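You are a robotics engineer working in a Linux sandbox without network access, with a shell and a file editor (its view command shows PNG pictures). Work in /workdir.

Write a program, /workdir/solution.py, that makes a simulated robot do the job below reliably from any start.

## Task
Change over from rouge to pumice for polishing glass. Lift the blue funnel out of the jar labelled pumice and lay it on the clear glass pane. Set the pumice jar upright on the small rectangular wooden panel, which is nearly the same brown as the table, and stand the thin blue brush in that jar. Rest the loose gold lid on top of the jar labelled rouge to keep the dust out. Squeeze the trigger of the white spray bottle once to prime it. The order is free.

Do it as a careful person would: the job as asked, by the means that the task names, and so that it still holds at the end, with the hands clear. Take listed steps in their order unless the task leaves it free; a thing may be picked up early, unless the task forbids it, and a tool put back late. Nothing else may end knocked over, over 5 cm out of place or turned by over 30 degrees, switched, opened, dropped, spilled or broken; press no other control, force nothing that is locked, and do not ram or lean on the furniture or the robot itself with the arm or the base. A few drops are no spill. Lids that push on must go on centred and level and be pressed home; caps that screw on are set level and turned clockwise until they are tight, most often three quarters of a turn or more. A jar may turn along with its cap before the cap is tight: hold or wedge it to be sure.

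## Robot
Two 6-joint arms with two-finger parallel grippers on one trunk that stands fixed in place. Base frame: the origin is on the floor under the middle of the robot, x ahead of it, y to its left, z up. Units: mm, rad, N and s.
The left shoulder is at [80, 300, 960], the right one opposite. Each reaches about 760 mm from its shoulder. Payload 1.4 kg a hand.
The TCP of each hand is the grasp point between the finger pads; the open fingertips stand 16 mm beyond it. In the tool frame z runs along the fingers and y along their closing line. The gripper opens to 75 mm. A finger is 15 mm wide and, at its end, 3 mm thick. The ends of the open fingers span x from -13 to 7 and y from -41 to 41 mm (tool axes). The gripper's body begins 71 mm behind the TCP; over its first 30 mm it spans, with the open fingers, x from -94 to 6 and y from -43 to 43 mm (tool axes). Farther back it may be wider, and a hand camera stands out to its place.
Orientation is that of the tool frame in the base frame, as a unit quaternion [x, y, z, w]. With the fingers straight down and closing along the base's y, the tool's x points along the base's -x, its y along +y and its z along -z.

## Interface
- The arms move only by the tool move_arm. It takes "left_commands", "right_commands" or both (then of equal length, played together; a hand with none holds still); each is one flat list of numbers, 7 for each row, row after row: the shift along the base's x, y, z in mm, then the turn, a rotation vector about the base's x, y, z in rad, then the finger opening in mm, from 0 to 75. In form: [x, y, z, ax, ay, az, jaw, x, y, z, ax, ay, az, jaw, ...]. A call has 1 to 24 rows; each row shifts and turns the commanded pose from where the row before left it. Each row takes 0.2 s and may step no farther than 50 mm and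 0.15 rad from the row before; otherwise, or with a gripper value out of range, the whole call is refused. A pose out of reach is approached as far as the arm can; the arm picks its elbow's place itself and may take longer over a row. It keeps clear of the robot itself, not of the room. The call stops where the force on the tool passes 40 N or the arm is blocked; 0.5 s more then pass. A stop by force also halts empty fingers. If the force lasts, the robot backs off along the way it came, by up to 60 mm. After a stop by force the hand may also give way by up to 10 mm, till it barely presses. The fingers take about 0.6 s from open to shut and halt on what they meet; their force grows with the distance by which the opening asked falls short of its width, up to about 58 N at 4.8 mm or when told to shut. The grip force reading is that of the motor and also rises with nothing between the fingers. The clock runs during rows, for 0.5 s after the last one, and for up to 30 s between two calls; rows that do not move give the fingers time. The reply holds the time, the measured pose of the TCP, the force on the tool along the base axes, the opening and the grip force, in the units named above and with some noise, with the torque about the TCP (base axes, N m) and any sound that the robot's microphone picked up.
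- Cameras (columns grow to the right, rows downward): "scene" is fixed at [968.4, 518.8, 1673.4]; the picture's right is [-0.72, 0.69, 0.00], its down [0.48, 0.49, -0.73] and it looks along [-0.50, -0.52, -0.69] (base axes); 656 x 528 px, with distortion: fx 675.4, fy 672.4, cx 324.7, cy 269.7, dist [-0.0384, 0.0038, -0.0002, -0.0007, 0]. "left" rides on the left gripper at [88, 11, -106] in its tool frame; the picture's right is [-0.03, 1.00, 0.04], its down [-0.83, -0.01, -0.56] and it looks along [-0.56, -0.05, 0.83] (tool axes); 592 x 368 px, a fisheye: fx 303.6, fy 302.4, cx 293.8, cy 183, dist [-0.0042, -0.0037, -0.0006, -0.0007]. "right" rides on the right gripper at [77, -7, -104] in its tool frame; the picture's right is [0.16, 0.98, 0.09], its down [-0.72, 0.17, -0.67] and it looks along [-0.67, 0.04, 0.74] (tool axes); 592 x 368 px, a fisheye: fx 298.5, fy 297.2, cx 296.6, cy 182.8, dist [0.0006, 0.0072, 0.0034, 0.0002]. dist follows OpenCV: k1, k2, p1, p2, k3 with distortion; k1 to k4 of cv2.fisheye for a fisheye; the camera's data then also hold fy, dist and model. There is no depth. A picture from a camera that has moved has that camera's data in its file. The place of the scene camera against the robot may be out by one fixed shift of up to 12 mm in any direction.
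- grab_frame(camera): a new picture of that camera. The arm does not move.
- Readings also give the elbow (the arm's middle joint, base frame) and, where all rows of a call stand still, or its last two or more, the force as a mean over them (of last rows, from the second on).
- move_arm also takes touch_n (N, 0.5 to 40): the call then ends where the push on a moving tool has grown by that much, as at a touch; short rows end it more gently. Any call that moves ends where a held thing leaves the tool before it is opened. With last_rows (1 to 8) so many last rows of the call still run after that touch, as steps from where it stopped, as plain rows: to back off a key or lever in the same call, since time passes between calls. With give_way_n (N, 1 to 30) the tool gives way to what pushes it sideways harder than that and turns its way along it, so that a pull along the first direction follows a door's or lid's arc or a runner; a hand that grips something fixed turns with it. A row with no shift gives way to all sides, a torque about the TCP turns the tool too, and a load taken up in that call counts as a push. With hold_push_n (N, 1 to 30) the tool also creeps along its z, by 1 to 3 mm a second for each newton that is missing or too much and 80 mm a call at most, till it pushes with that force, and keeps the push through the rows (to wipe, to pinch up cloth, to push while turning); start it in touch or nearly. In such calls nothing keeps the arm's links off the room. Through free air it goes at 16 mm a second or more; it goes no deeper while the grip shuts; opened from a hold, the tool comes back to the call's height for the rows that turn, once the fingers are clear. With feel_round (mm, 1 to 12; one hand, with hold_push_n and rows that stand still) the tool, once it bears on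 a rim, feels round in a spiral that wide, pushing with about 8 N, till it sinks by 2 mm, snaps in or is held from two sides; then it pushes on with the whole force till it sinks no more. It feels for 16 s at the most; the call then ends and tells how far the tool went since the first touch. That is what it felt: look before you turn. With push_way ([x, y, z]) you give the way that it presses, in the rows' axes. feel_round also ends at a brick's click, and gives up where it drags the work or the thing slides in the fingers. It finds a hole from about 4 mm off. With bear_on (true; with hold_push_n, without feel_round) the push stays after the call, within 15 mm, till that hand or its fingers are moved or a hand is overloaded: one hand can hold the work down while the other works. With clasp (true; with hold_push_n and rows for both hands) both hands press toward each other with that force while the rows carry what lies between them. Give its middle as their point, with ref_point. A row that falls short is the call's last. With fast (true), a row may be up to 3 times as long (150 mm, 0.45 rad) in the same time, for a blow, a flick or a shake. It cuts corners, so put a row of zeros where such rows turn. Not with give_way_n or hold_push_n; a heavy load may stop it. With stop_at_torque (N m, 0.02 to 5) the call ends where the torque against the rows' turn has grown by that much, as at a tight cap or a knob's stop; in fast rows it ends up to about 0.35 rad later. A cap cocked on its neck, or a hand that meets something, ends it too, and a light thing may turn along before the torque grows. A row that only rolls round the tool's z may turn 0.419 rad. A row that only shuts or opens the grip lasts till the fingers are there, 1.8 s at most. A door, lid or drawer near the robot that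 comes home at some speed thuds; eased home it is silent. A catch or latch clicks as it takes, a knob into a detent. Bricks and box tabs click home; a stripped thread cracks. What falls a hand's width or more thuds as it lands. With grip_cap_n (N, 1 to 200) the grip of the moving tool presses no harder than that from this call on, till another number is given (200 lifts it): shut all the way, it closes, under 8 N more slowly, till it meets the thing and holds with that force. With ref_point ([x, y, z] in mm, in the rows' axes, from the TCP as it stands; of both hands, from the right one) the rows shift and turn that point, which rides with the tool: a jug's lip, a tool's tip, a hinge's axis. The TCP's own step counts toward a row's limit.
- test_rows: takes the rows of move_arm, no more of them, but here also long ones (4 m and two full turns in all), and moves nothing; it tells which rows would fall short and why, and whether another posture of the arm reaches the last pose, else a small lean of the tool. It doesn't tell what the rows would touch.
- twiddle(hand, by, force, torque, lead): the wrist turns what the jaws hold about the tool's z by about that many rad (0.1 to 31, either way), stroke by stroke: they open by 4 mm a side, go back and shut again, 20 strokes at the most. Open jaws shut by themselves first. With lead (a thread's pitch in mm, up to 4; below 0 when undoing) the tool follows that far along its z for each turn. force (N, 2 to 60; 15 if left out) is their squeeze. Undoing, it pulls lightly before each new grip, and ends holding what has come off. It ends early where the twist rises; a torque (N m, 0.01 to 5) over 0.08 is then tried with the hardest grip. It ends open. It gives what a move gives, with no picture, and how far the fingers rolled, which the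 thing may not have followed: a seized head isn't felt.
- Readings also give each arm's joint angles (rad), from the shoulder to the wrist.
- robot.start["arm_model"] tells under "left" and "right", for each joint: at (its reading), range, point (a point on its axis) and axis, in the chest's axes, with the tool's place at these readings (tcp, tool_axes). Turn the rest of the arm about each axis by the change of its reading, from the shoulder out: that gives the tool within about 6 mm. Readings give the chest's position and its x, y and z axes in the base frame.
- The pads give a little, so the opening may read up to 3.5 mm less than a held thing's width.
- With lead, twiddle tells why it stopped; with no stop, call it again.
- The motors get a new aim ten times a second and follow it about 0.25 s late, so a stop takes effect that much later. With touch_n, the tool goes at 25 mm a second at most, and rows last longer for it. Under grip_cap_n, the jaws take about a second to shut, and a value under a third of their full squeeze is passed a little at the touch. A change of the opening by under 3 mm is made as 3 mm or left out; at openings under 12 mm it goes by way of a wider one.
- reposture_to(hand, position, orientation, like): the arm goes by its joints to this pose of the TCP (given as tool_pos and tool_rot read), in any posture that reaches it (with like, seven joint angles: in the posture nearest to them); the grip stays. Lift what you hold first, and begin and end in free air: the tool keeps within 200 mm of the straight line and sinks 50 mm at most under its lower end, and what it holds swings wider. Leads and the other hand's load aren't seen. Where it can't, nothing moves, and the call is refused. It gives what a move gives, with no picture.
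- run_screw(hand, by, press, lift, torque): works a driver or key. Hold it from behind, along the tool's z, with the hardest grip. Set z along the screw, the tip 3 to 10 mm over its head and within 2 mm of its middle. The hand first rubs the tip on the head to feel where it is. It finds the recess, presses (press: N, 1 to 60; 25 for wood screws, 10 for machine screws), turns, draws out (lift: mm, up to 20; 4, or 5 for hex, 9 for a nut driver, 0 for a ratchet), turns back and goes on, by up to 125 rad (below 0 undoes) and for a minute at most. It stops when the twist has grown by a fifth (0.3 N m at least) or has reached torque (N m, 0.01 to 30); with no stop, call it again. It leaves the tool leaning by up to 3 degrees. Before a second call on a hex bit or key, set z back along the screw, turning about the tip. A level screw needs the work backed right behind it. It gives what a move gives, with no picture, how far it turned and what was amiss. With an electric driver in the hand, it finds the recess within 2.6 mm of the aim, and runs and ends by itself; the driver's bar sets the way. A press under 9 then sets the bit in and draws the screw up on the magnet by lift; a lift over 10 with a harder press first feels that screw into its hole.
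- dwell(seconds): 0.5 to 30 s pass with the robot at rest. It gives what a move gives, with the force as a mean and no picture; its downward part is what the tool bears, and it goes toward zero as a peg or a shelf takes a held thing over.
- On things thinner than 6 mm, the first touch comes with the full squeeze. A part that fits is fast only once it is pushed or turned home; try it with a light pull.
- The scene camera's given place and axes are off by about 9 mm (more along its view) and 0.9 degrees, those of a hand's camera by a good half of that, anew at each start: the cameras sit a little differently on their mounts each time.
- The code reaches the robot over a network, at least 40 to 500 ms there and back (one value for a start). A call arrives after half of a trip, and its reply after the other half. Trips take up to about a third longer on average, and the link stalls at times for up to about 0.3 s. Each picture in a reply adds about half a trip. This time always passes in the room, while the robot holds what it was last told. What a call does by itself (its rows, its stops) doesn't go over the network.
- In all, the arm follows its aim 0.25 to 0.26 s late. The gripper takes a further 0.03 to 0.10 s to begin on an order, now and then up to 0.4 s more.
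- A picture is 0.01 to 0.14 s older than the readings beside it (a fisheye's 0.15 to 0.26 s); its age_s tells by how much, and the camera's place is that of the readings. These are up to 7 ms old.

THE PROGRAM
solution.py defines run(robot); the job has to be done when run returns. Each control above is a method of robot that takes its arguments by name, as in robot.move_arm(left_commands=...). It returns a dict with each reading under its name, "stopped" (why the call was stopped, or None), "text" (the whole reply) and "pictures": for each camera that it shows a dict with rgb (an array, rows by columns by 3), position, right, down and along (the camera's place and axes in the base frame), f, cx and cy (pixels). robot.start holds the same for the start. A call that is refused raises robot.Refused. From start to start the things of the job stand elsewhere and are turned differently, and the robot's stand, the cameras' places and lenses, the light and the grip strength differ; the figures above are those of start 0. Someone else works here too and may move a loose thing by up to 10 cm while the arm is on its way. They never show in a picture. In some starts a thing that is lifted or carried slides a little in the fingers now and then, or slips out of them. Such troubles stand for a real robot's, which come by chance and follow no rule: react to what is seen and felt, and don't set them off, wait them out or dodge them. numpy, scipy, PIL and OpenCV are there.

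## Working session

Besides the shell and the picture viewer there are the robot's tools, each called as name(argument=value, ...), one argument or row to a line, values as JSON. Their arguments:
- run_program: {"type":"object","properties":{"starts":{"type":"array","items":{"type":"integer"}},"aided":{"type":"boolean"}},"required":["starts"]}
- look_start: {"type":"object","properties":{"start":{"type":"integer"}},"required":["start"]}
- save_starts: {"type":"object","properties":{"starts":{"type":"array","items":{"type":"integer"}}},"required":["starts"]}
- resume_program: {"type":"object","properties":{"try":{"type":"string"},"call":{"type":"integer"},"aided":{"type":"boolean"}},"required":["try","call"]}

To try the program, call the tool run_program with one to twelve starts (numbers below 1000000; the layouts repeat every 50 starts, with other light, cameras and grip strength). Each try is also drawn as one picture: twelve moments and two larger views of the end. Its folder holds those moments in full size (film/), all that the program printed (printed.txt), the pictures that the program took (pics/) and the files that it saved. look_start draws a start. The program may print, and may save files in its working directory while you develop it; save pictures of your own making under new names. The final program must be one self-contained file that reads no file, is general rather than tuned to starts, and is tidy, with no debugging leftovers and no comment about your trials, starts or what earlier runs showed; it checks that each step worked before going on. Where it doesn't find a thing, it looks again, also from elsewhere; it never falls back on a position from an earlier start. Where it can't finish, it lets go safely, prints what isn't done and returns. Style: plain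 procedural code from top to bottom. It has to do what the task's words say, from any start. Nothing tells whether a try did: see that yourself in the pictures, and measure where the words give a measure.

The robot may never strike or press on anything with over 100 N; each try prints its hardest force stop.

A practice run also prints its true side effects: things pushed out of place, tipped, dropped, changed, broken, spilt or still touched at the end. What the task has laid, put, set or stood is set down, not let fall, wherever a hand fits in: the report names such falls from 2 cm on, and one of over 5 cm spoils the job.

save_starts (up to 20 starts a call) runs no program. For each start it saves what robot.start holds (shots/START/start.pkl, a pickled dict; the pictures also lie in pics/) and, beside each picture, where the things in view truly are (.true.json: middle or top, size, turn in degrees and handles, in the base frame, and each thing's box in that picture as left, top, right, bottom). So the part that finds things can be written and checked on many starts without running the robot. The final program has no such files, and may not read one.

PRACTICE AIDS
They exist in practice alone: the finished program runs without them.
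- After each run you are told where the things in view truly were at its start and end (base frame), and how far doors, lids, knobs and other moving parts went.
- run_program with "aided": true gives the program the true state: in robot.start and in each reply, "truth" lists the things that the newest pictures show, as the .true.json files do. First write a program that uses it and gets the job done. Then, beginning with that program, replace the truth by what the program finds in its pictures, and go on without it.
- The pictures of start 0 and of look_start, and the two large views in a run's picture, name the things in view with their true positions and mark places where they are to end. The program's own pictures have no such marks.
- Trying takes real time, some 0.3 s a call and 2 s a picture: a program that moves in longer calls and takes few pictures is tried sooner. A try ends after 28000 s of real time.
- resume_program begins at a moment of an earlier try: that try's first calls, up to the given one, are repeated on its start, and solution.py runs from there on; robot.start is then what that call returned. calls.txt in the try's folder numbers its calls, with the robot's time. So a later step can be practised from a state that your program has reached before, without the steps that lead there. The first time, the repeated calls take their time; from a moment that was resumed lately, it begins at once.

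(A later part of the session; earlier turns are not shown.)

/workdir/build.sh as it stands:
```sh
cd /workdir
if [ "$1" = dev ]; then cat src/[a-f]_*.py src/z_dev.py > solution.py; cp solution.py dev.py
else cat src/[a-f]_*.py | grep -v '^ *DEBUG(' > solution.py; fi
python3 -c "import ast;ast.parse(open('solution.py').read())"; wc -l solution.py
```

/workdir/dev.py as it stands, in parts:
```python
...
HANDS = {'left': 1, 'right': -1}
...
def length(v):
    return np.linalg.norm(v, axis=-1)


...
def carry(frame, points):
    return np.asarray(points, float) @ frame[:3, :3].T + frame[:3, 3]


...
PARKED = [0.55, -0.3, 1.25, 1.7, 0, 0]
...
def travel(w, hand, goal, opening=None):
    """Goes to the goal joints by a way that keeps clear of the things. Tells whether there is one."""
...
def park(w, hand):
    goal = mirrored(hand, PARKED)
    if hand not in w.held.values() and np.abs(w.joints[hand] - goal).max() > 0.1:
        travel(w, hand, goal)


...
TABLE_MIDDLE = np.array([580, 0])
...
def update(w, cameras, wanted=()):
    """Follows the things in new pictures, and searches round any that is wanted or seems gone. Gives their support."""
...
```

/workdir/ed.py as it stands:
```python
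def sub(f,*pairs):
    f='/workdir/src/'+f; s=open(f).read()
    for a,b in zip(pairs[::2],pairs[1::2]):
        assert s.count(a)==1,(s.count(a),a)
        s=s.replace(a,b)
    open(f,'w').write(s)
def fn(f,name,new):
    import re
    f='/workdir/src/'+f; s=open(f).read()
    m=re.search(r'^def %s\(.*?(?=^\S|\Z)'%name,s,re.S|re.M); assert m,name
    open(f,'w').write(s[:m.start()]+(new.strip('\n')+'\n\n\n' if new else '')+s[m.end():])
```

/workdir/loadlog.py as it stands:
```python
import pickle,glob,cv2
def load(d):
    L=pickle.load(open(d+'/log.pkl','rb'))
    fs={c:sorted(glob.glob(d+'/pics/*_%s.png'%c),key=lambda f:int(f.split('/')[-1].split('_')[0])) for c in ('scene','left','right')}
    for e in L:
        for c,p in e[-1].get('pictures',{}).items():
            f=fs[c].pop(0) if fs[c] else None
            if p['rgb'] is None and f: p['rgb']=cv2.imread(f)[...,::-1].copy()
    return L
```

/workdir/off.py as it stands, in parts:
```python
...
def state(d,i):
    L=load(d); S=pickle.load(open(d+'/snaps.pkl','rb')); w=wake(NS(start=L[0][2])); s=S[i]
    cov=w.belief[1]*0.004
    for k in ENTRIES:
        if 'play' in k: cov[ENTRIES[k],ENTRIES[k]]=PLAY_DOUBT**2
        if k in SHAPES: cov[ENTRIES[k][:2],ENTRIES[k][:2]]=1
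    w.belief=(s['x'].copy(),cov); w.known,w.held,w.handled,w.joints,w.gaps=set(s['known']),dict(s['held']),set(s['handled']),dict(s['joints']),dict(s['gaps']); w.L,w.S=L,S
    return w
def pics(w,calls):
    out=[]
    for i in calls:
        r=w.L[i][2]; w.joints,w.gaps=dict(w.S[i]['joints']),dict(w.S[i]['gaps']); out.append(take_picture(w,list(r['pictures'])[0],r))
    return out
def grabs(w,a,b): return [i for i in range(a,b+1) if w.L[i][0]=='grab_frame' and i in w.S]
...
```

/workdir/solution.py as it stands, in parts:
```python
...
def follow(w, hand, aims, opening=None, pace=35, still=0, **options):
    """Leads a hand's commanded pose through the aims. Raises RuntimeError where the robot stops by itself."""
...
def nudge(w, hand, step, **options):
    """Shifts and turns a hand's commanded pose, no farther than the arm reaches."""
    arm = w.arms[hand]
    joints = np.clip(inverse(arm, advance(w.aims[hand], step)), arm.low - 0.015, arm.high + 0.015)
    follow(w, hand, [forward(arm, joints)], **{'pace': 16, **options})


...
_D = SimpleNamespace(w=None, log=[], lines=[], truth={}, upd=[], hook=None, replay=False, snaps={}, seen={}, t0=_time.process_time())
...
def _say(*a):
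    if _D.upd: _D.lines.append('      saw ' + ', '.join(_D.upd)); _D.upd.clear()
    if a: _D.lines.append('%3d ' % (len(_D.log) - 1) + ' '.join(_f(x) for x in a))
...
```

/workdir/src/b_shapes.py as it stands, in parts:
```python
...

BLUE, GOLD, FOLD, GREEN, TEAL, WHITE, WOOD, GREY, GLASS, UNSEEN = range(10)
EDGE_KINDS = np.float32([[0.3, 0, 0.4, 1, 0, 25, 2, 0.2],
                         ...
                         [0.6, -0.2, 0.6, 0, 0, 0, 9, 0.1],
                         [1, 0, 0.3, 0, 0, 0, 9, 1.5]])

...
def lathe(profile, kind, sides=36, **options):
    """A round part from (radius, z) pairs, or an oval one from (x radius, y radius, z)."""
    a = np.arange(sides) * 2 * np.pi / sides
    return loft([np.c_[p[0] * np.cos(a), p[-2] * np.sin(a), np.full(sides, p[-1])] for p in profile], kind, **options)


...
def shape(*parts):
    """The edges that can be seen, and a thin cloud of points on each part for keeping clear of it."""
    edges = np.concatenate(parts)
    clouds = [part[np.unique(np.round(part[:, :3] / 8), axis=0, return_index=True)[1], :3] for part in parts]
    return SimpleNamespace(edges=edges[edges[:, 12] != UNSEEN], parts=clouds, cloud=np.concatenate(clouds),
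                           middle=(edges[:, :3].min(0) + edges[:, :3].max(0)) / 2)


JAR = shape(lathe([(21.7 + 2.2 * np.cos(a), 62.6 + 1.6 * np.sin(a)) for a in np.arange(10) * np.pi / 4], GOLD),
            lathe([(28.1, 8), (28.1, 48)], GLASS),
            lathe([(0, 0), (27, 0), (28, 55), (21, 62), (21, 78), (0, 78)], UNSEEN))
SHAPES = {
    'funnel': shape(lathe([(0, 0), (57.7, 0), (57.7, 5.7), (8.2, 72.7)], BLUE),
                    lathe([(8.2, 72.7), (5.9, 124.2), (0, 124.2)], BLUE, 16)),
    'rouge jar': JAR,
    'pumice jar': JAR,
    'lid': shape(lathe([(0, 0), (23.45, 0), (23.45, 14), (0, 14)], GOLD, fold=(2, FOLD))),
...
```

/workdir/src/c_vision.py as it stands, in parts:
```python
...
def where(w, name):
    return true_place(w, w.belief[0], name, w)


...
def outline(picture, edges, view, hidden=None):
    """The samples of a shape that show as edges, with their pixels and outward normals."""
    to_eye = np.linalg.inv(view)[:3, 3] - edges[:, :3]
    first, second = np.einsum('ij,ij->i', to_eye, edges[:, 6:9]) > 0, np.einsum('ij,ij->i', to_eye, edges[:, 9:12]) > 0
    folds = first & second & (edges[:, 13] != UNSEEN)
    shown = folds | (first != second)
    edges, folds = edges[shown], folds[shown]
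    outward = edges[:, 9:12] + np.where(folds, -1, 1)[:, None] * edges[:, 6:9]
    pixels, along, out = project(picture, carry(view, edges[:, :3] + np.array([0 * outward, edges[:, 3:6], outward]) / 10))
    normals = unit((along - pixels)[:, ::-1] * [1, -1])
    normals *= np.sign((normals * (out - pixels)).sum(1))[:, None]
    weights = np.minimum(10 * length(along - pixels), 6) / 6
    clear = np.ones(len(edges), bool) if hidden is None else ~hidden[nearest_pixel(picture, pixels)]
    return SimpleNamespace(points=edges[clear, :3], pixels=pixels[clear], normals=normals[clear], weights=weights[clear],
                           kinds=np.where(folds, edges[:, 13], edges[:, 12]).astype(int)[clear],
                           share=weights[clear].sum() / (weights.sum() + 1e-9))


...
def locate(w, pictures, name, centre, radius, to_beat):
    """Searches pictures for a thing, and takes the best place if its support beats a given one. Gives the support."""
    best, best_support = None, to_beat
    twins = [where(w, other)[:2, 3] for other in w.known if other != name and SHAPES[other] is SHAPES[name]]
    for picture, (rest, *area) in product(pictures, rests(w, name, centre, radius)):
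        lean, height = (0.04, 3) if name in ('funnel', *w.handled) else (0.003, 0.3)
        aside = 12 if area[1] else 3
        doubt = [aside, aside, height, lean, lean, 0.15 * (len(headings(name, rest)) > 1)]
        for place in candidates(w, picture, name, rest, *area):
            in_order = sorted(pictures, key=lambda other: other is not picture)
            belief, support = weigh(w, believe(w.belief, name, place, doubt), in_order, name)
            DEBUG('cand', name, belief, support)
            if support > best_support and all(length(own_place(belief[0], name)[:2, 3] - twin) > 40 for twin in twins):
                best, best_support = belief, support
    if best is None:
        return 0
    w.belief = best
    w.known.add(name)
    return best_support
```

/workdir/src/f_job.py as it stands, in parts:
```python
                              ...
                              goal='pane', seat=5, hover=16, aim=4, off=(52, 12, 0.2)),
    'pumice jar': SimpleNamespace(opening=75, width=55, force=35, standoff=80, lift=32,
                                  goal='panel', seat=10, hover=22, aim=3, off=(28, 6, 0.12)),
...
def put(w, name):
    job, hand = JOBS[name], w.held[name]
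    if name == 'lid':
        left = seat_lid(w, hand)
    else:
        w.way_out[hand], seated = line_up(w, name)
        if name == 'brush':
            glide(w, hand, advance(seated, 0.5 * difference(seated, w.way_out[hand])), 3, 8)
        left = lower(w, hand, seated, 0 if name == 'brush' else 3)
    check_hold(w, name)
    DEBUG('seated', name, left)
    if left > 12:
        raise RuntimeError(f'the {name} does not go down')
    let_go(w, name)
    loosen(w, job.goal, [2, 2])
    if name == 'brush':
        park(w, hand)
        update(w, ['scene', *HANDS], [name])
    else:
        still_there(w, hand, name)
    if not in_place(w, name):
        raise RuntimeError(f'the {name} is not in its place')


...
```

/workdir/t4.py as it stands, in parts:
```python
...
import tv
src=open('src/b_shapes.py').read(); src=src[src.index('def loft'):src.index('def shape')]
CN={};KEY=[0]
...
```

```bash
cd /workdir; export OMP_NUM_THREADS=1; python3 - <<'E'
from ed import *
sub('b_shapes.py',"GLASS, UNSEEN = range(10)","GLASS, PALE, UNSEEN = range(11)","[1, 0, 0.3, 0, 0, 0, 9, 1.5]])","[1, 0, 0.3, 0, 0, 0, 9, 1.5],\n                         [0.2, 0.1, 1, 0, 12, 0, 5, 1]])",
"""JAR = shape(lathe([(21.7 + 2.2 * np.cos(a), 62.6 + 1.6 * np.sin(a)) for a in np.arange(10) * np.pi / 4], GOLD),
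            lathe([(28.1, 8), (28.1, 48)], GLASS),
            lathe([(0, 0), (27, 0), (28, 55), (21, 62), (21, 78), (0, 78)], UNSEEN))""",
"""JAR = (lathe([(21.7 + 2.2 * np.cos(a), 62.6 + 1.6 * np.sin(a)) for a in np.arange(10) * np.pi / 4], GOLD),
       lathe([(28.1, 8), (28.1, 48)], GLASS),
       lathe([(0, 0), (27, 0), (28, 55), (21, 62), (21, 78), (0, 78)], UNSEEN))""",
"'rouge jar': JAR,","'rouge jar': shape(*JAR),","'pumice jar': JAR,","'pumice jar': shape(*JAR, lathe([(0, 2.5), (23, 2.5), (25.5, 5), (25.5, 24)], PALE)),")
sub('c_vision.py',"    shown = folds | (first != second)\n","    behind_jar = (edges[:, 12] == GOLD) & (to_eye[:, 2] < -0.4 * length(to_eye))\n    shown = (folds | (first != second)) & ~behind_jar\n",
"if other != name and SHAPES[other] is SHAPES[name]]","if {other, name} == {'rouge jar', 'pumice jar'}]")
sub('f_job.py',"""        park(w, hand)
        update(w, ['scene', *HANDS], [name])""","""        travel(w, hand, np.r_[w.joints[hand][0] + 0.65 * HANDS[hand], PARKED[1:]])
        update(w, ['scene', *HANDS], [name])""")
E
bash build.sh dev; python3 - <<'E'
from off import *
for d,name,a,ends in (('runs/014_start13','pumice jar',160,(162,171)),('runs/014_start54','pumice jar',221,(223,232,257))):
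  for b in ends:
    w=state(d,b); P=pics(w,grabs(w,a,b)); cands.clear(); t=time.time()
    s=locate(w,P,name,*((where(w,name)[:2,3],220) if len(P)==3 else (TABLE_MIDDLE,700)),0.1); print(d,len(P),'%.2f'%s,carry(where(w,name),SHAPES[name].middle),where(w,name)[:3,2],'%.0fs'%(time.time()-t))
    C=sorted(cands,reverse=True); print('    other',[(float(c[0]),c[1]) for c in C if length(np.subtract(c[1][1],C[0][1][1]))>15][:3])
E
```

```text
1504 solution.py
runs/014_start13 3 0.49 [523.74 218.45 909.54] [0.73 0.69 0.01] 3s
    other [(0.42, [[-0.7, -0.7, 0.0], [533.3, 225.2, 27.7]]), (0.24, [[1.0, 0.1, -0.0], [662.5, 440.2, 28.4]]), (0.2, [[-0.3, 1.0, 0.0], [694.0, 415.5, 28.5]])]
runs/014_start13 8 1.30 [519.49 211.14 908.23] [ 0.78  0.62 -0.03] 26s
    other [(1.09, [[-0.8, -0.6, 0.0], [533.5, 224.0, 27.9]]), (0.95, [[1.0, 0.1, -0.0], [664.9, 598.6, 27.5]]), (0.77, [[0.9, 0.4, -0.0], [667.4, 593.2, 28.1]])]
runs/014_start54 3 0.87 [663.35  50.31 913.56] [ 0.94 -0.33 -0.  ] 3s
    other [(0.39, [[-0.0, -1.0, 0.0], [647.8, 78.1, 28.0]]), (0.38, [[-0.1, -1.0, 0.0], [650.0, 77.7, 27.4]]), (0.34, [[0.3, -1.0, 0.0], [639.8, 75.5, 28.2]])]
runs/014_start54 8 2.12 [662.86  50.56 913.8 ] [ 0.95 -0.33  0.  ] 24s
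    other [(0.59, [[0.2, -1.0, 0.0], [643.7, 76.1, 27.7]]), (0.46, [[-0.0, -0.0, 1.0], [458.3, -88.9, 0.9]]), (0.37, [[0.8, -0.5, -0.0], [708.2, 89.8, 26.8]])]
runs/014_start54 17 4.56 [662.51  51.5  914.73] [ 0.95 -0.31  0.01] 60s
    other [(1.46, [[-0.0, 0.0, 1.0], [457.7, -90.7, 2.2]]), (1.4, [[-0.0, 0.0, 1.0], [457.7, -90.6, 2.3]]), (0.9, [[-0.0, -0.0, 1.0], [458.5, -89.0, 0.6]])]
```

```bash
cd /workdir; export OMP_NUM_THREADS=1; python3 - <<'E'
from ed import *
sub('c_vision.py',"    behind_jar = (edges[:, 12] == GOLD) & (to_eye[:, 2] < -0.4 * length(to_eye))\n    shown = (folds | (first != second)) & ~behind_jar\n","    shown = folds | (first != second)\n")
sub('b_shapes.py',"[0.2, 0.1, 1, 0, 12, 0, 5, 1]","[0.2, 0.1, 1, 0, 12, 0, 5, 1.3]")
E
bash build.sh dev; cat > t5.py <<'E'
from off import *
for top,rep in eval(sys.argv[1]):
 SHAPES['pumice jar']=shape(*JAR,lathe([(0,2.5),(23,2.5),(25.5,5),(26,top),(0,top)],PALE).repeat(rep,0)); print(top,rep)
 for d,name,a,ends in (('runs/014_start13','pumice jar',160,(162,171)),('runs/014_start54','pumice jar',221,(223,232))):
  for b in ends:
    w=state(d,b); P=pics(w,grabs(w,a,b)); cands.clear(); t=time.time()
    s=locate(w,P,name,*((where(w,name)[:2,3],220) if len(P)==3 else (TABLE_MIDDLE,700)),0.1)
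    C=sorted(cands,reverse=True); print('  ',d[-2:],len(P),'%.2f'%s,carry(where(w,name),SHAPES[name].middle)[:2],where(w,name)[:2,2],'other',[(float(c[0]),c[1][0][:2],c[1][1][:2]) for c in C if length(np.subtract(c[1][1],C[0][1][1]))>15][:2])
E
(python3 t5.py "[(44,1),(47,1),(50,1)]" > /tmp/a.txt & python3 t5.py "[(53,1),(47,2),(50,2)]" > /tmp/b.txt; wait); cat /tmp/a.txt /tmp/b.txt
```

```text
1503 solution.py
44 1
   13 3 0.46 [504.34 199.68] [-0.76 -0.65] other [(0.07, [0.7, 0.7], [488.3, 184.2]), (0.03, [0.7, 0.7], [496.6, 193.0])]
   13 8 1.12 [503.34 199.34] [-0.76 -0.65] other [(0.14, [-0.0, -0.0], [457.9, -30.4]), (0.1, [0.7, 0.7], [493.0, 189.3])]
   54 3 0.31 [661.84  51.74] [ 0.95 -0.31] other [(0.1, [0.0, 0.0], [661.3, 48.7]), (0.1, [0.0, 0.0], [655.5, 51.9])]
   54 8 0.64 [662.53  51.22] [ 0.95 -0.3 ] other [(0.6, [-0.0, -0.0], [456.8, -90.3]), (0.12, [-0.0, -0.0], [459.3, -89.0])]
47 1
   13 3 0.48 [504.29 199.78] [-0.75 -0.66] other [(0.12, [0.7, 0.7], [493.5, 189.3]), (0.08, [0.7, 0.7], [496.3, 190.6])]
   13 8 1.13 [503.49 199.36] [-0.76 -0.65] other [(0.24, [0.7, 0.7], [493.4, 189.0]), (0.16, [0.7, 0.7], [495.6, 190.2])]
   54 3 0.32 [663.75  50.73] [ 0.95 -0.32] other [(0.13, [-0.9, 0.4], [683.1, 41.7]), (0.12, [0.0, 0.0], [653.2, 55.9])]
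   54 8 0.70 [662.66  51.42] [ 0.96 -0.26] other [(0.62, [-0.0, -0.0], [456.7, -90.5]), (0.12, [-0.0, -0.0], [459.3, -89.0])]
50 1
   13 3 0.47 [504.28 199.54] [-0.76 -0.65] other [(0.15, [0.7, 0.7], [491.7, 188.4]), (0.11, [0.7, 0.8], [495.7, 188.4])]
   13 8 1.09 [503.41 199.35] [-0.76 -0.64] other [(0.31, [0.7, 0.7], [490.9, 188.2]), (0.23, [-0.0, -0.0], [459.0, -30.1])]
   54 3 0.36 [664.15  50.39] [ 0.95 -0.32] other [(0.17, [-0.9, 0.4], [682.1, 41.6]), (0.17, [-0.9, 0.4], [682.0, 42.0])]
   54 8 0.77 [664.01  50.46] [ 0.94 -0.33] other [(0.57, [-0.0, -0.0], [456.6, -90.8]), (0.29, [-0.0, 0.0], [458.1, -91.2])]
53 1
   13 3 0.47 [504.36 199.49] [-0.76 -0.64] other [(0.18, [0.7, 0.7], [490.2, 186.5]), (0.11, [0.6, 0.8], [495.8, 185.4])]
   13 8 1.10 [503.4  199.33] [-0.77 -0.64] other [(0.41, [0.7, 0.7], [489.9, 186.7]), (0.24, [-0.0, -0.0], [457.7, -29.8])]
   54 3 0.38 [663.12  50.99] [ 0.95 -0.31] other [(0.24, [-0.9, 0.4], [681.7, 42.1]), (0.23, [-0.9, 0.4], [682.0, 42.3])]
   54 8 0.84 [664.05  50.43] [ 0.95 -0.31] other [(0.47, [-0.0, -0.0], [456.9, -90.0]), (0.35, [-0.9, 0.4], [681.5, 42.2])]
47 2
   13 3 0.53 [504.16 199.79] [-0.75 -0.66] other [(0.25, [0.7, 0.7], [493.8, 189.4]), (0.24, [0.7, 0.7], [496.0, 190.6])]
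   13 8 1.32 [503.62 199.67] [-0.75 -0.66] other [(0.64, [0.7, 0.7], [493.1, 189.5]), (0.63, [0.7, 0.7], [493.8, 190.5])]
   54 3 0.45 [663.22  51.32] [ 0.95 -0.31] other [(0.3, [-0.9, 0.4], [676.7, 45.2]), (0.29, [-0.9, 0.4], [679.4, 43.2])]
   54 8 0.96 [663.4   50.76] [ 0.95 -0.31] other [(0.65, [-0.0, -0.1], [456.4, -88.2]), (0.5, [-0.9, 0.4], [677.1, 44.7])]
50 2
   13 3 0.53 [504.34 199.59] [-0.76 -0.65] other [(0.29, [0.7, 0.7], [492.1, 188.3]), (0.26, [0.7, 0.7], [494.7, 188.4])]
   13 8 1.26 [503.6  199.71] [-0.76 -0.66] other [(0.68, [0.7, 0.7], [491.1, 188.2]), (0.67, [0.7, 0.7], [491.3, 188.9])]
   54 3 0.51 [663.77  50.56] [ 0.94 -0.33] other [(0.38, [-0.9, 0.4], [678.6, 44.2]), (0.37, [-0.9, 0.4], [679.4, 44.0])]
   54 8 1.09 [664.04  50.53] [ 0.95 -0.31] other [(0.67, [-0.9, 0.4], [679.2, 43.6]), (0.67, [-0.9, 0.4], [679.4, 43.7])]
```

```bash
cd /workdir; export OMP_NUM_THREADS=1; python3 - <<'E'
from ed import *
sub('b_shapes.py',"(25.5, 5), (25.5, 24)]","(25.5, 5), (26, 50), (0, 50)]")
open('/workdir/src/zz_fault.py','w').write('''
# ---- practice only: drops each thing once on purpose, to exercise the recovery
_FAULTS = ['lid', 'funnel', 'pumice jar', 'brush']
def _fault(kind, *a):
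    if kind == 'line up' and a[0] in _FAULTS:
        _FAULTS.remove(a[0]); w = _D.w; hand = w.held[a[0]]; rng = np.random.default_rng(int(w.belief[0][0] * 1e4))
        part = rng.uniform(0, 0.6); _say('FAULT', a[0], part)
        if a[0] == 'funnel': part = rng.choice([0, 0.8])
        nudge(w, hand, np.r_[part * a[1][:2] * (0.5 if a[0] in ('lid', 'brush') else 1), 10, 0, 0, 0])
        if a[0] == 'pumice jar':
            t = where(w, hand); nudge(w, hand, np.r_[0, 0, 15, t[:3, 2] * rng.choice([-1.6, 1.6])]); nudge(w, hand, np.r_[0, 0, 0, t[:3, 1] * rng.uniform(0, 0.3)])
        follow(w, hand, [], 75, still=3); nudge(w, hand, np.r_[0, 0, 30, 0, 0, 0]); follow(w, hand, [], 0, still=3)
        raise RuntimeError('FAULT ' + a[0])
_D.hook = _fault
''')
E
bash build.sh dev; cat src/zz_fault.py >> solution.py
```

```text
1503 solution.py
```

run_program(
  starts=[0,5,13,54],
  aided=true,
)

```text
start 0: the program ran to its end; ended at 3327 s after 3050 calls; force stops 0; side effects: none; picture: runs/015_start0/film.png
truly, at the start (base frame, mm): spray bottle trigger middle [627.0, -275.0, 1105.0], turned to -0.0 degrees (shut 0.0, open 20.0); funnel middle [572.0, -18.0, 968.0], turned -88.0 degrees; spare glass pane middle [734.0, 19.0, 882.0], turned 15.0 degrees; jar of pumice middle [572.0, -8.0, 919.0], turned -88.0 degrees; spare floor panel middle [584.0, 260.0, 885.0], turned 17.0 degrees; art brush middle [421.0, 260.0, 885.0], turned 80.0 degrees; lid middle [471.0, -293.0, 887.0], turned -120.0 degrees; jar of rouge middle [519.0, -156.0, 919.0], turned -66.0 degrees; open tin of wax middle [474.0, 549.0, 890.0], turned -88.0 degrees; spares drawer middle [567.0, 402.0, 741.0], slid to 0.0 (shut 0.0, open 330.0); spray bottle middle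 [611.0, -308.0, 1015.0], turned -116.0 degrees; cloth drawer middle [584.0, -138.0, 741.0], slid to 0.0 (shut 0.0, open 330.0); rubber stamp middle [659.0, -434.0, 919.0], turned -56.0 degrees; brass title plate middle [687.0, 476.0, 882.0], turned -91.0 degrees
truly, at the end (base frame, mm): spray bottle trigger middle [626.0, -275.0, 1105.0], turned to -0.0 degrees (shut 0.0, open 20.0); funnel middle [741.0, 7.0, 947.0], turned -79.0 degrees; spare glass pane middle [735.0, 19.0, 882.0], turned 15.0 degrees; jar of pumice middle [589.0, 259.0, 929.0], turned -170.0 degrees; spare floor panel middle [584.0, 260.0, 885.0], turned 17.0 degrees; art brush middle [615.0, 261.0, 995.0], turned -178.0 degrees; lid middle [523.0, -155.0, 965.0], turned -34.0 degrees; jar of rouge middle [521.0, -155.0, 919.0], turned -67.0 degrees; open tin of wax middle [474.0, 549.0, 890.0], turned -88.0 degrees; spray bottle middle [610.0, -308.0, 1015.0], turned -116.0 degrees
truly, parts that move: spray bottle trigger turns from 0 (shut) to 20 (open) degrees: -0 at the start, -0 to 20 on the way, -0 at the end; spares drawer slides from 0 (shut) to 330 (open) mm: 0 at the start, 0 to 0 on the way, 0 at the end; cloth drawer slides from 0 (shut) to 330 (open) mm: 0 at the start, 0 to 0 on the way, 0 at the end; zero button slides from 0 (shut) to 4 (open) mm: -0 at the start, -0 to -0 on the way, -0 at the end; stop button slides from 0 (shut) to 4 (open) mm: -0 at the start, -0 to -0 on the way, -0 at the end; start button slides from 0 (shut) to 4 (open) mm: -0 at the start, -0 to -0 on the way, -0 at the end; speed dial turns from 0 (shut) to 90 (open) degrees: 0 at the start, 0 to 0 on the way, 0 at the end; mains switch turns from 0 (shut) to 48 (open) degrees: 48 at the start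, 48 to 48 on the way, 48 at the end
FAULT lid
the lid is not in its place
the lid is not in its place
FAULT funnel
FAULT pumice jar
the lid is not in its place
the lid is not in its place
the lid is not in its place
FAULT brush
the left hand does not get to its aim
the lid is not in its place
the lid is not in its place
the lid is not in its place
Not done: rest the lid on the rouge jar

start 5: the program ran to its end; ended at 703 s after 468 calls; force stops 0; side effects: pumice jar tipped; picture: runs/015_start5/film.png
truly, at the start (base frame, mm): spray bottle trigger middle [552.0, -160.0, 1104.0], turned to -0.0 degrees (shut 0.0, open 20.0); funnel middle [505.0, 41.0, 967.0], turned -86.0 degrees; spare glass pane middle [703.0, 137.0, 881.0], turned 117.0 degrees; jar of pumice middle [505.0, 51.0, 918.0], turned -86.0 degrees; spare floor panel middle [512.0, 323.0, 884.0], turned 90.0 degrees; art brush middle [387.0, 251.0, 884.0], turned 70.0 degrees; lid middle [408.0, -251.0, 886.0], turned -67.0 degrees; jar of rouge middle [403.0, -114.0, 918.0], turned -26.0 degrees; open tin of wax middle [386.0, 604.0, 889.0], turned -86.0 degrees; spray bottle middle [568.0, -193.0, 1014.0], turned -64.0 degrees; rubber stamp middle [627.0, -382.0, 918.0], turned -135.0 degrees; cloth drawer middle [522.0, -78.0, 740.0], slid to 0.0 (shut 0.0, open 330.0); spares drawer middle [484.0, 460.0, 740.0], slid to 0.0 (shut 0.0, open 330.0); brass title plate middle [601.0, 539.0, 881.0], turned -89.0 degrees; sponge middle [708.0, -160.0, 895.0]; index card middle [725.0, -395.0, 880.0], turned -86.0 degrees
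truly, at the end (base frame, mm): spray bottle trigger middle [551.0, -159.0, 1104.0], turned to -0.0 degrees (shut 0.0, open 20.0); funnel middle [714.0, 126.0, 946.0], turned -69.0 degrees; spare glass pane middle [703.0, 137.0, 881.0], turned 117.0 degrees; jar of pumice middle [516.0, -98.0, 907.0], turned 83.0 degrees; spare floor panel middle [512.0, 323.0, 884.0], turned 90.0 degrees; art brush middle [387.0, 251.0, 884.0], turned 70.0 degrees; lid middle [400.0, -115.0, 956.0], turned -53.0 degrees; jar of rouge middle [400.0, -115.0, 918.0], turned -24.0 degrees; open tin of wax middle [386.0, 604.0, 889.0], turned -86.0 degrees; spray bottle middle [567.0, -192.0, 1014.0], turned -64.0 degrees; rubber stamp middle [627.0, -382.0, 918.0], turned -135.0 degrees; brass title plate middle [601.0, 539.0, 881.0], turned -89.0 degrees
truly, parts that move: spray bottle trigger turns from 0 (shut) to 20 (open) degrees: -0 at the start, -0 to 20 on the way, -0 at the end; cloth drawer slides from 0 (shut) to 330 (open) mm: 0 at the start, 0 to 0 on the way, 0 at the end; spares drawer slides from 0 (shut) to 330 (open) mm: 0 at the start, 0 to 0 on the way, 0 at the end; model lamp switch turns from 0 (shut) to 48 (open) degrees: 48 at the start, 48 to 48 on the way, 48 at the end; zero button slides from 0 (shut) to 4 (open) mm: -0 at the start, -0 to -0 on the way, -0 at the end; speed dial turns from 0 (shut) to 90 (open) degrees: 0 at the start, 0 to 0 on the way, 0 at the end; stop button slides from 0 (shut) to 4 (open) mm: -0 at the start, -0 to -0 on the way, -0 at the end; start button slides from 0 (shut) to 4 (open) mm: -0 at the start, -0 to -0 on the way, -0 at the end
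FAULT lid
FAULT funnel
FAULT pumice jar
the left hand does not get to its aim
the left hand does not reach the panel
the left hand does not get to its aim
the left hand does not reach the panel
the left hand does not reach the panel
the left hand does not get to its aim
the left hand does not reach the panel
the left hand does not reach the panel
Not done: set the pumice jar on the panel
Not done: stand the brush in the pumice jar

start 13: the program ran to its end; ended at 827 s after 429 calls; force stops 0; side effects: none; picture: runs/015_start13/film.png
truly, at the start (base frame, mm): spray bottle trigger middle [599.0, -289.0, 1106.0], turned to -0.0 degrees (shut 0.0, open 20.0); funnel middle [573.0, 2.0, 970.0], turned -90.0 degrees; spare glass pane middle [759.0, 146.0, 884.0], turned -103.0 degrees; jar of pumice middle [573.0, 12.0, 920.0], turned -90.0 degrees; spare floor panel middle [626.0, 269.0, 886.0], turned -154.0 degrees; art brush middle [435.0, 143.0, 886.0], turned -104.0 degrees; lid middle [466.0, -265.0, 889.0], turned -140.0 degrees; jar of rouge middle [458.0, -27.0, 920.0], turned 155.0 degrees; spray bottle middle [615.0, -322.0, 1016.0], turned -64.0 degrees; spares drawer middle [579.0, 422.0, 742.0], slid to 0.0 (shut 0.0, open 330.0); open tin of wax middle [490.0, 571.0, 891.0], turned -90.0 degrees; cloth drawer middle [581.0, -118.0, 742.0], slid to 0.0 (shut 0.0, open 330.0); rubber stamp middle [670.0, -440.0, 920.0], turned -105.0 degrees; sponge middle [690.0, -126.0, 897.0]; brass title plate middle [700.0, 492.0, 884.0], turned -93.0 degrees
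truly, at the end (base frame, mm): spray bottle trigger middle [598.0, -289.0, 1106.0], turned to -0.0 degrees (shut 0.0, open 20.0); funnel middle [756.0, 134.0, 949.0], turned -116.0 degrees; spare glass pane middle [759.0, 146.0, 884.0], turned -103.0 degrees; jar of pumice middle [631.0, 271.0, 930.0], turned 43.0 degrees; spare floor panel middle [625.0, 271.0, 886.0], turned -155.0 degrees; art brush middle [656.0, 267.0, 997.0], turned 170.0 degrees; lid middle [456.0, -28.0, 958.0], turned -111.0 degrees; jar of rouge middle [456.0, -28.0, 920.0], turned 155.0 degrees; open tin of wax middle [490.0, 571.0, 891.0], turned -90.0 degrees; spray bottle middle [614.0, -322.0, 1016.0], turned -64.0 degrees
truly, parts that move: spray bottle trigger turns from 0 (shut) to 20 (open) degrees: -0 at the start, -0 to 20 on the way, -0 at the end; spares drawer slides from 0 (shut) to 330 (open) mm: 0 at the start, 0 to 0 on the way, 0 at the end; cloth drawer slides from 0 (shut) to 330 (open) mm: 0 at the start, 0 to 0 on the way, 0 at the end; zero button slides from 0 (shut) to 4 (open) mm: -0 at the start, -0 to -0 on the way, -0 at the end; model lamp switch turns from 0 (shut) to 48 (open) degrees: 48 at the start, 48 to 48 on the way, 48 at the end; speed dial turns from 0 (shut) to 90 (open) degrees: 0 at the start, 0 to 0 on the way, 0 at the end; stop button slides from 0 (shut) to 4 (open) mm: -0 at the start, -0 to -0 on the way, -0 at the end; start button slides from 0 (shut) to 4 (open) mm: -0 at the start, -0 to -0 on the way, -0 at the end
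FAULT lid
FAULT funnel
FAULT pumice jar
the left hand does not get to its aim
the left arm stopped: stopped in row 7 (left hand): the held thing left the tool; the commanded pose is now the measured one
FAULT brush
the left hand does not get to its aim

start 54: the program ran to its end; ended at 938 s after 485 calls; force stops 0; side effects: none; picture: runs/015_start54/film.png
truly, at the start (base frame, mm): spray bottle trigger middle [636.0, -224.0, 1114.0], turned to -0.0 degrees (shut 0.0, open 20.0); funnel middle [598.0, 61.0, 977.0], turned -92.0 degrees; spare glass pane middle [794.0, 70.0, 891.0], turned -148.0 degrees; jar of pumice middle [599.0, 71.0, 928.0], turned -92.0 degrees; spare floor panel middle [719.0, 251.0, 894.0], turned 103.0 degrees; art brush middle [503.0, 171.0, 894.0], turned 3.0 degrees; lid middle [457.0, -206.0, 896.0], turned -129.0 degrees; jar of rouge middle [461.0, -91.0, 928.0], turned -116.0 degrees; spray bottle middle [608.0, -247.0, 1024.0], turned -141.0 degrees; spares drawer middle [624.0, 480.0, 750.0], slid to 0.0 (shut 0.0, open 330.0); cloth drawer middle [601.0, -59.0, 750.0], slid to 0.0 (shut 0.0, open 330.0); open tin of wax middle [543.0, 634.0, 899.0], turned -92.0 degrees
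truly, at the end (base frame, mm): spray bottle trigger middle [637.0, -223.0, 1114.0], turned to -0.0 degrees (shut 0.0, open 20.0); funnel middle [806.0, 51.0, 956.0], turned -81.0 degrees; spare glass pane middle [794.0, 70.0, 891.0], turned -148.0 degrees; jar of pumice middle [716.0, 254.0, 938.0], turned -139.0 degrees; spare floor panel middle [719.0, 253.0, 894.0], turned 102.0 degrees; art brush middle [742.0, 251.0, 1005.0], turned -3.0 degrees; lid middle [461.0, -91.0, 966.0], turned -128.0 degrees; jar of rouge middle [461.0, -91.0, 928.0], turned -115.0 degrees; spray bottle middle [608.0, -245.0, 1024.0], turned -141.0 degrees; open tin of wax middle [543.0, 634.0, 899.0], turned -92.0 degrees; rubber stamp middle [633.0, -342.0, 928.0], turned -59.0 degrees
truly, parts that move: spray bottle trigger turns from 0 (shut) to 20 (open) degrees: -0 at the start, -0 to 20 on the way, -0 at the end; spares drawer slides from 0 (shut) to 330 (open) mm: 0 at the start, 0 to 0 on the way, 0 at the end; cloth drawer slides from 0 (shut) to 330 (open) mm: 0 at the start, 0 to 0 on the way, 0 at the end; model lamp switch turns from 0 (shut) to 48 (open) degrees: 48 at the start, 48 to 48 on the way, 48 at the end; zero button slides from 0 (shut) to 4 (open) mm: -0 at the start, -0 to -0 on the way, -0 at the end; stop button slides from 0 (shut) to 4 (open) mm: -0 at the start, -0 to -0 on the way, -0 at the end; speed dial turns from 0 (shut) to 90 (open) degrees: 0 at the start, 0 to 0 on the way, 0 at the end; start button slides from 0 (shut) to 4 (open) mm: -0 at the start, -0 to -0 on the way, -0 at the end
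FAULT lid
FAULT funnel
the left arm stopped: stopped in row 7 (left hand): the held thing left the tool; the commanded pose is now the measured one
FAULT brush
the left hand does not get to its aim
```

```bash
cd /workdir && ls && cat build.sh && wc -l src/*.py
```

```text
armerr.py
armerr2.py
bl.py
bl2.py
build.sh
cam.py
data.py
dead.py
dead2.py
dev.py
dev009.py
ed.py
ex1.py
ex2.py
ex3.py
ex4.py
ex_common.py
fitfinger.py
fitshape.py
geoms.pkl
kin.py
lag.py
loadlog.py
mont.py
mounts.pkl
off.py
ov.py
pics
plan.py
poses.pkl
raw.py
replay.py
runs
shape.pkl
shots
sm.sh
solution.py
src
start0
sv.sh
t3.py
t4.py
t5.py
tr.py
truebelief.pkl
tt.py
tv.py
tv2.py
v
vis0.py
cd /workdir
if [ "$1" = dev ]; then cat src/[a-f]_*.py src/z_dev.py > solution.py; cp solution.py dev.py
else cat src/[a-f]_*.py | grep -v '^ *DEBUG(' > solution.py; fi
python3 -c "import ast;ast.parse(open('solution.py').read())"; wc -l solution.py
  120 src/a_base.py
  108 src/b_shapes.py
  414 src/c_vision.py
  195 src/d_motion.py
   87 src/e_look.py
  517 src/f_job.py
   62 src/z_dev.py
   14 src/zz_fault.py
 1517 total
```

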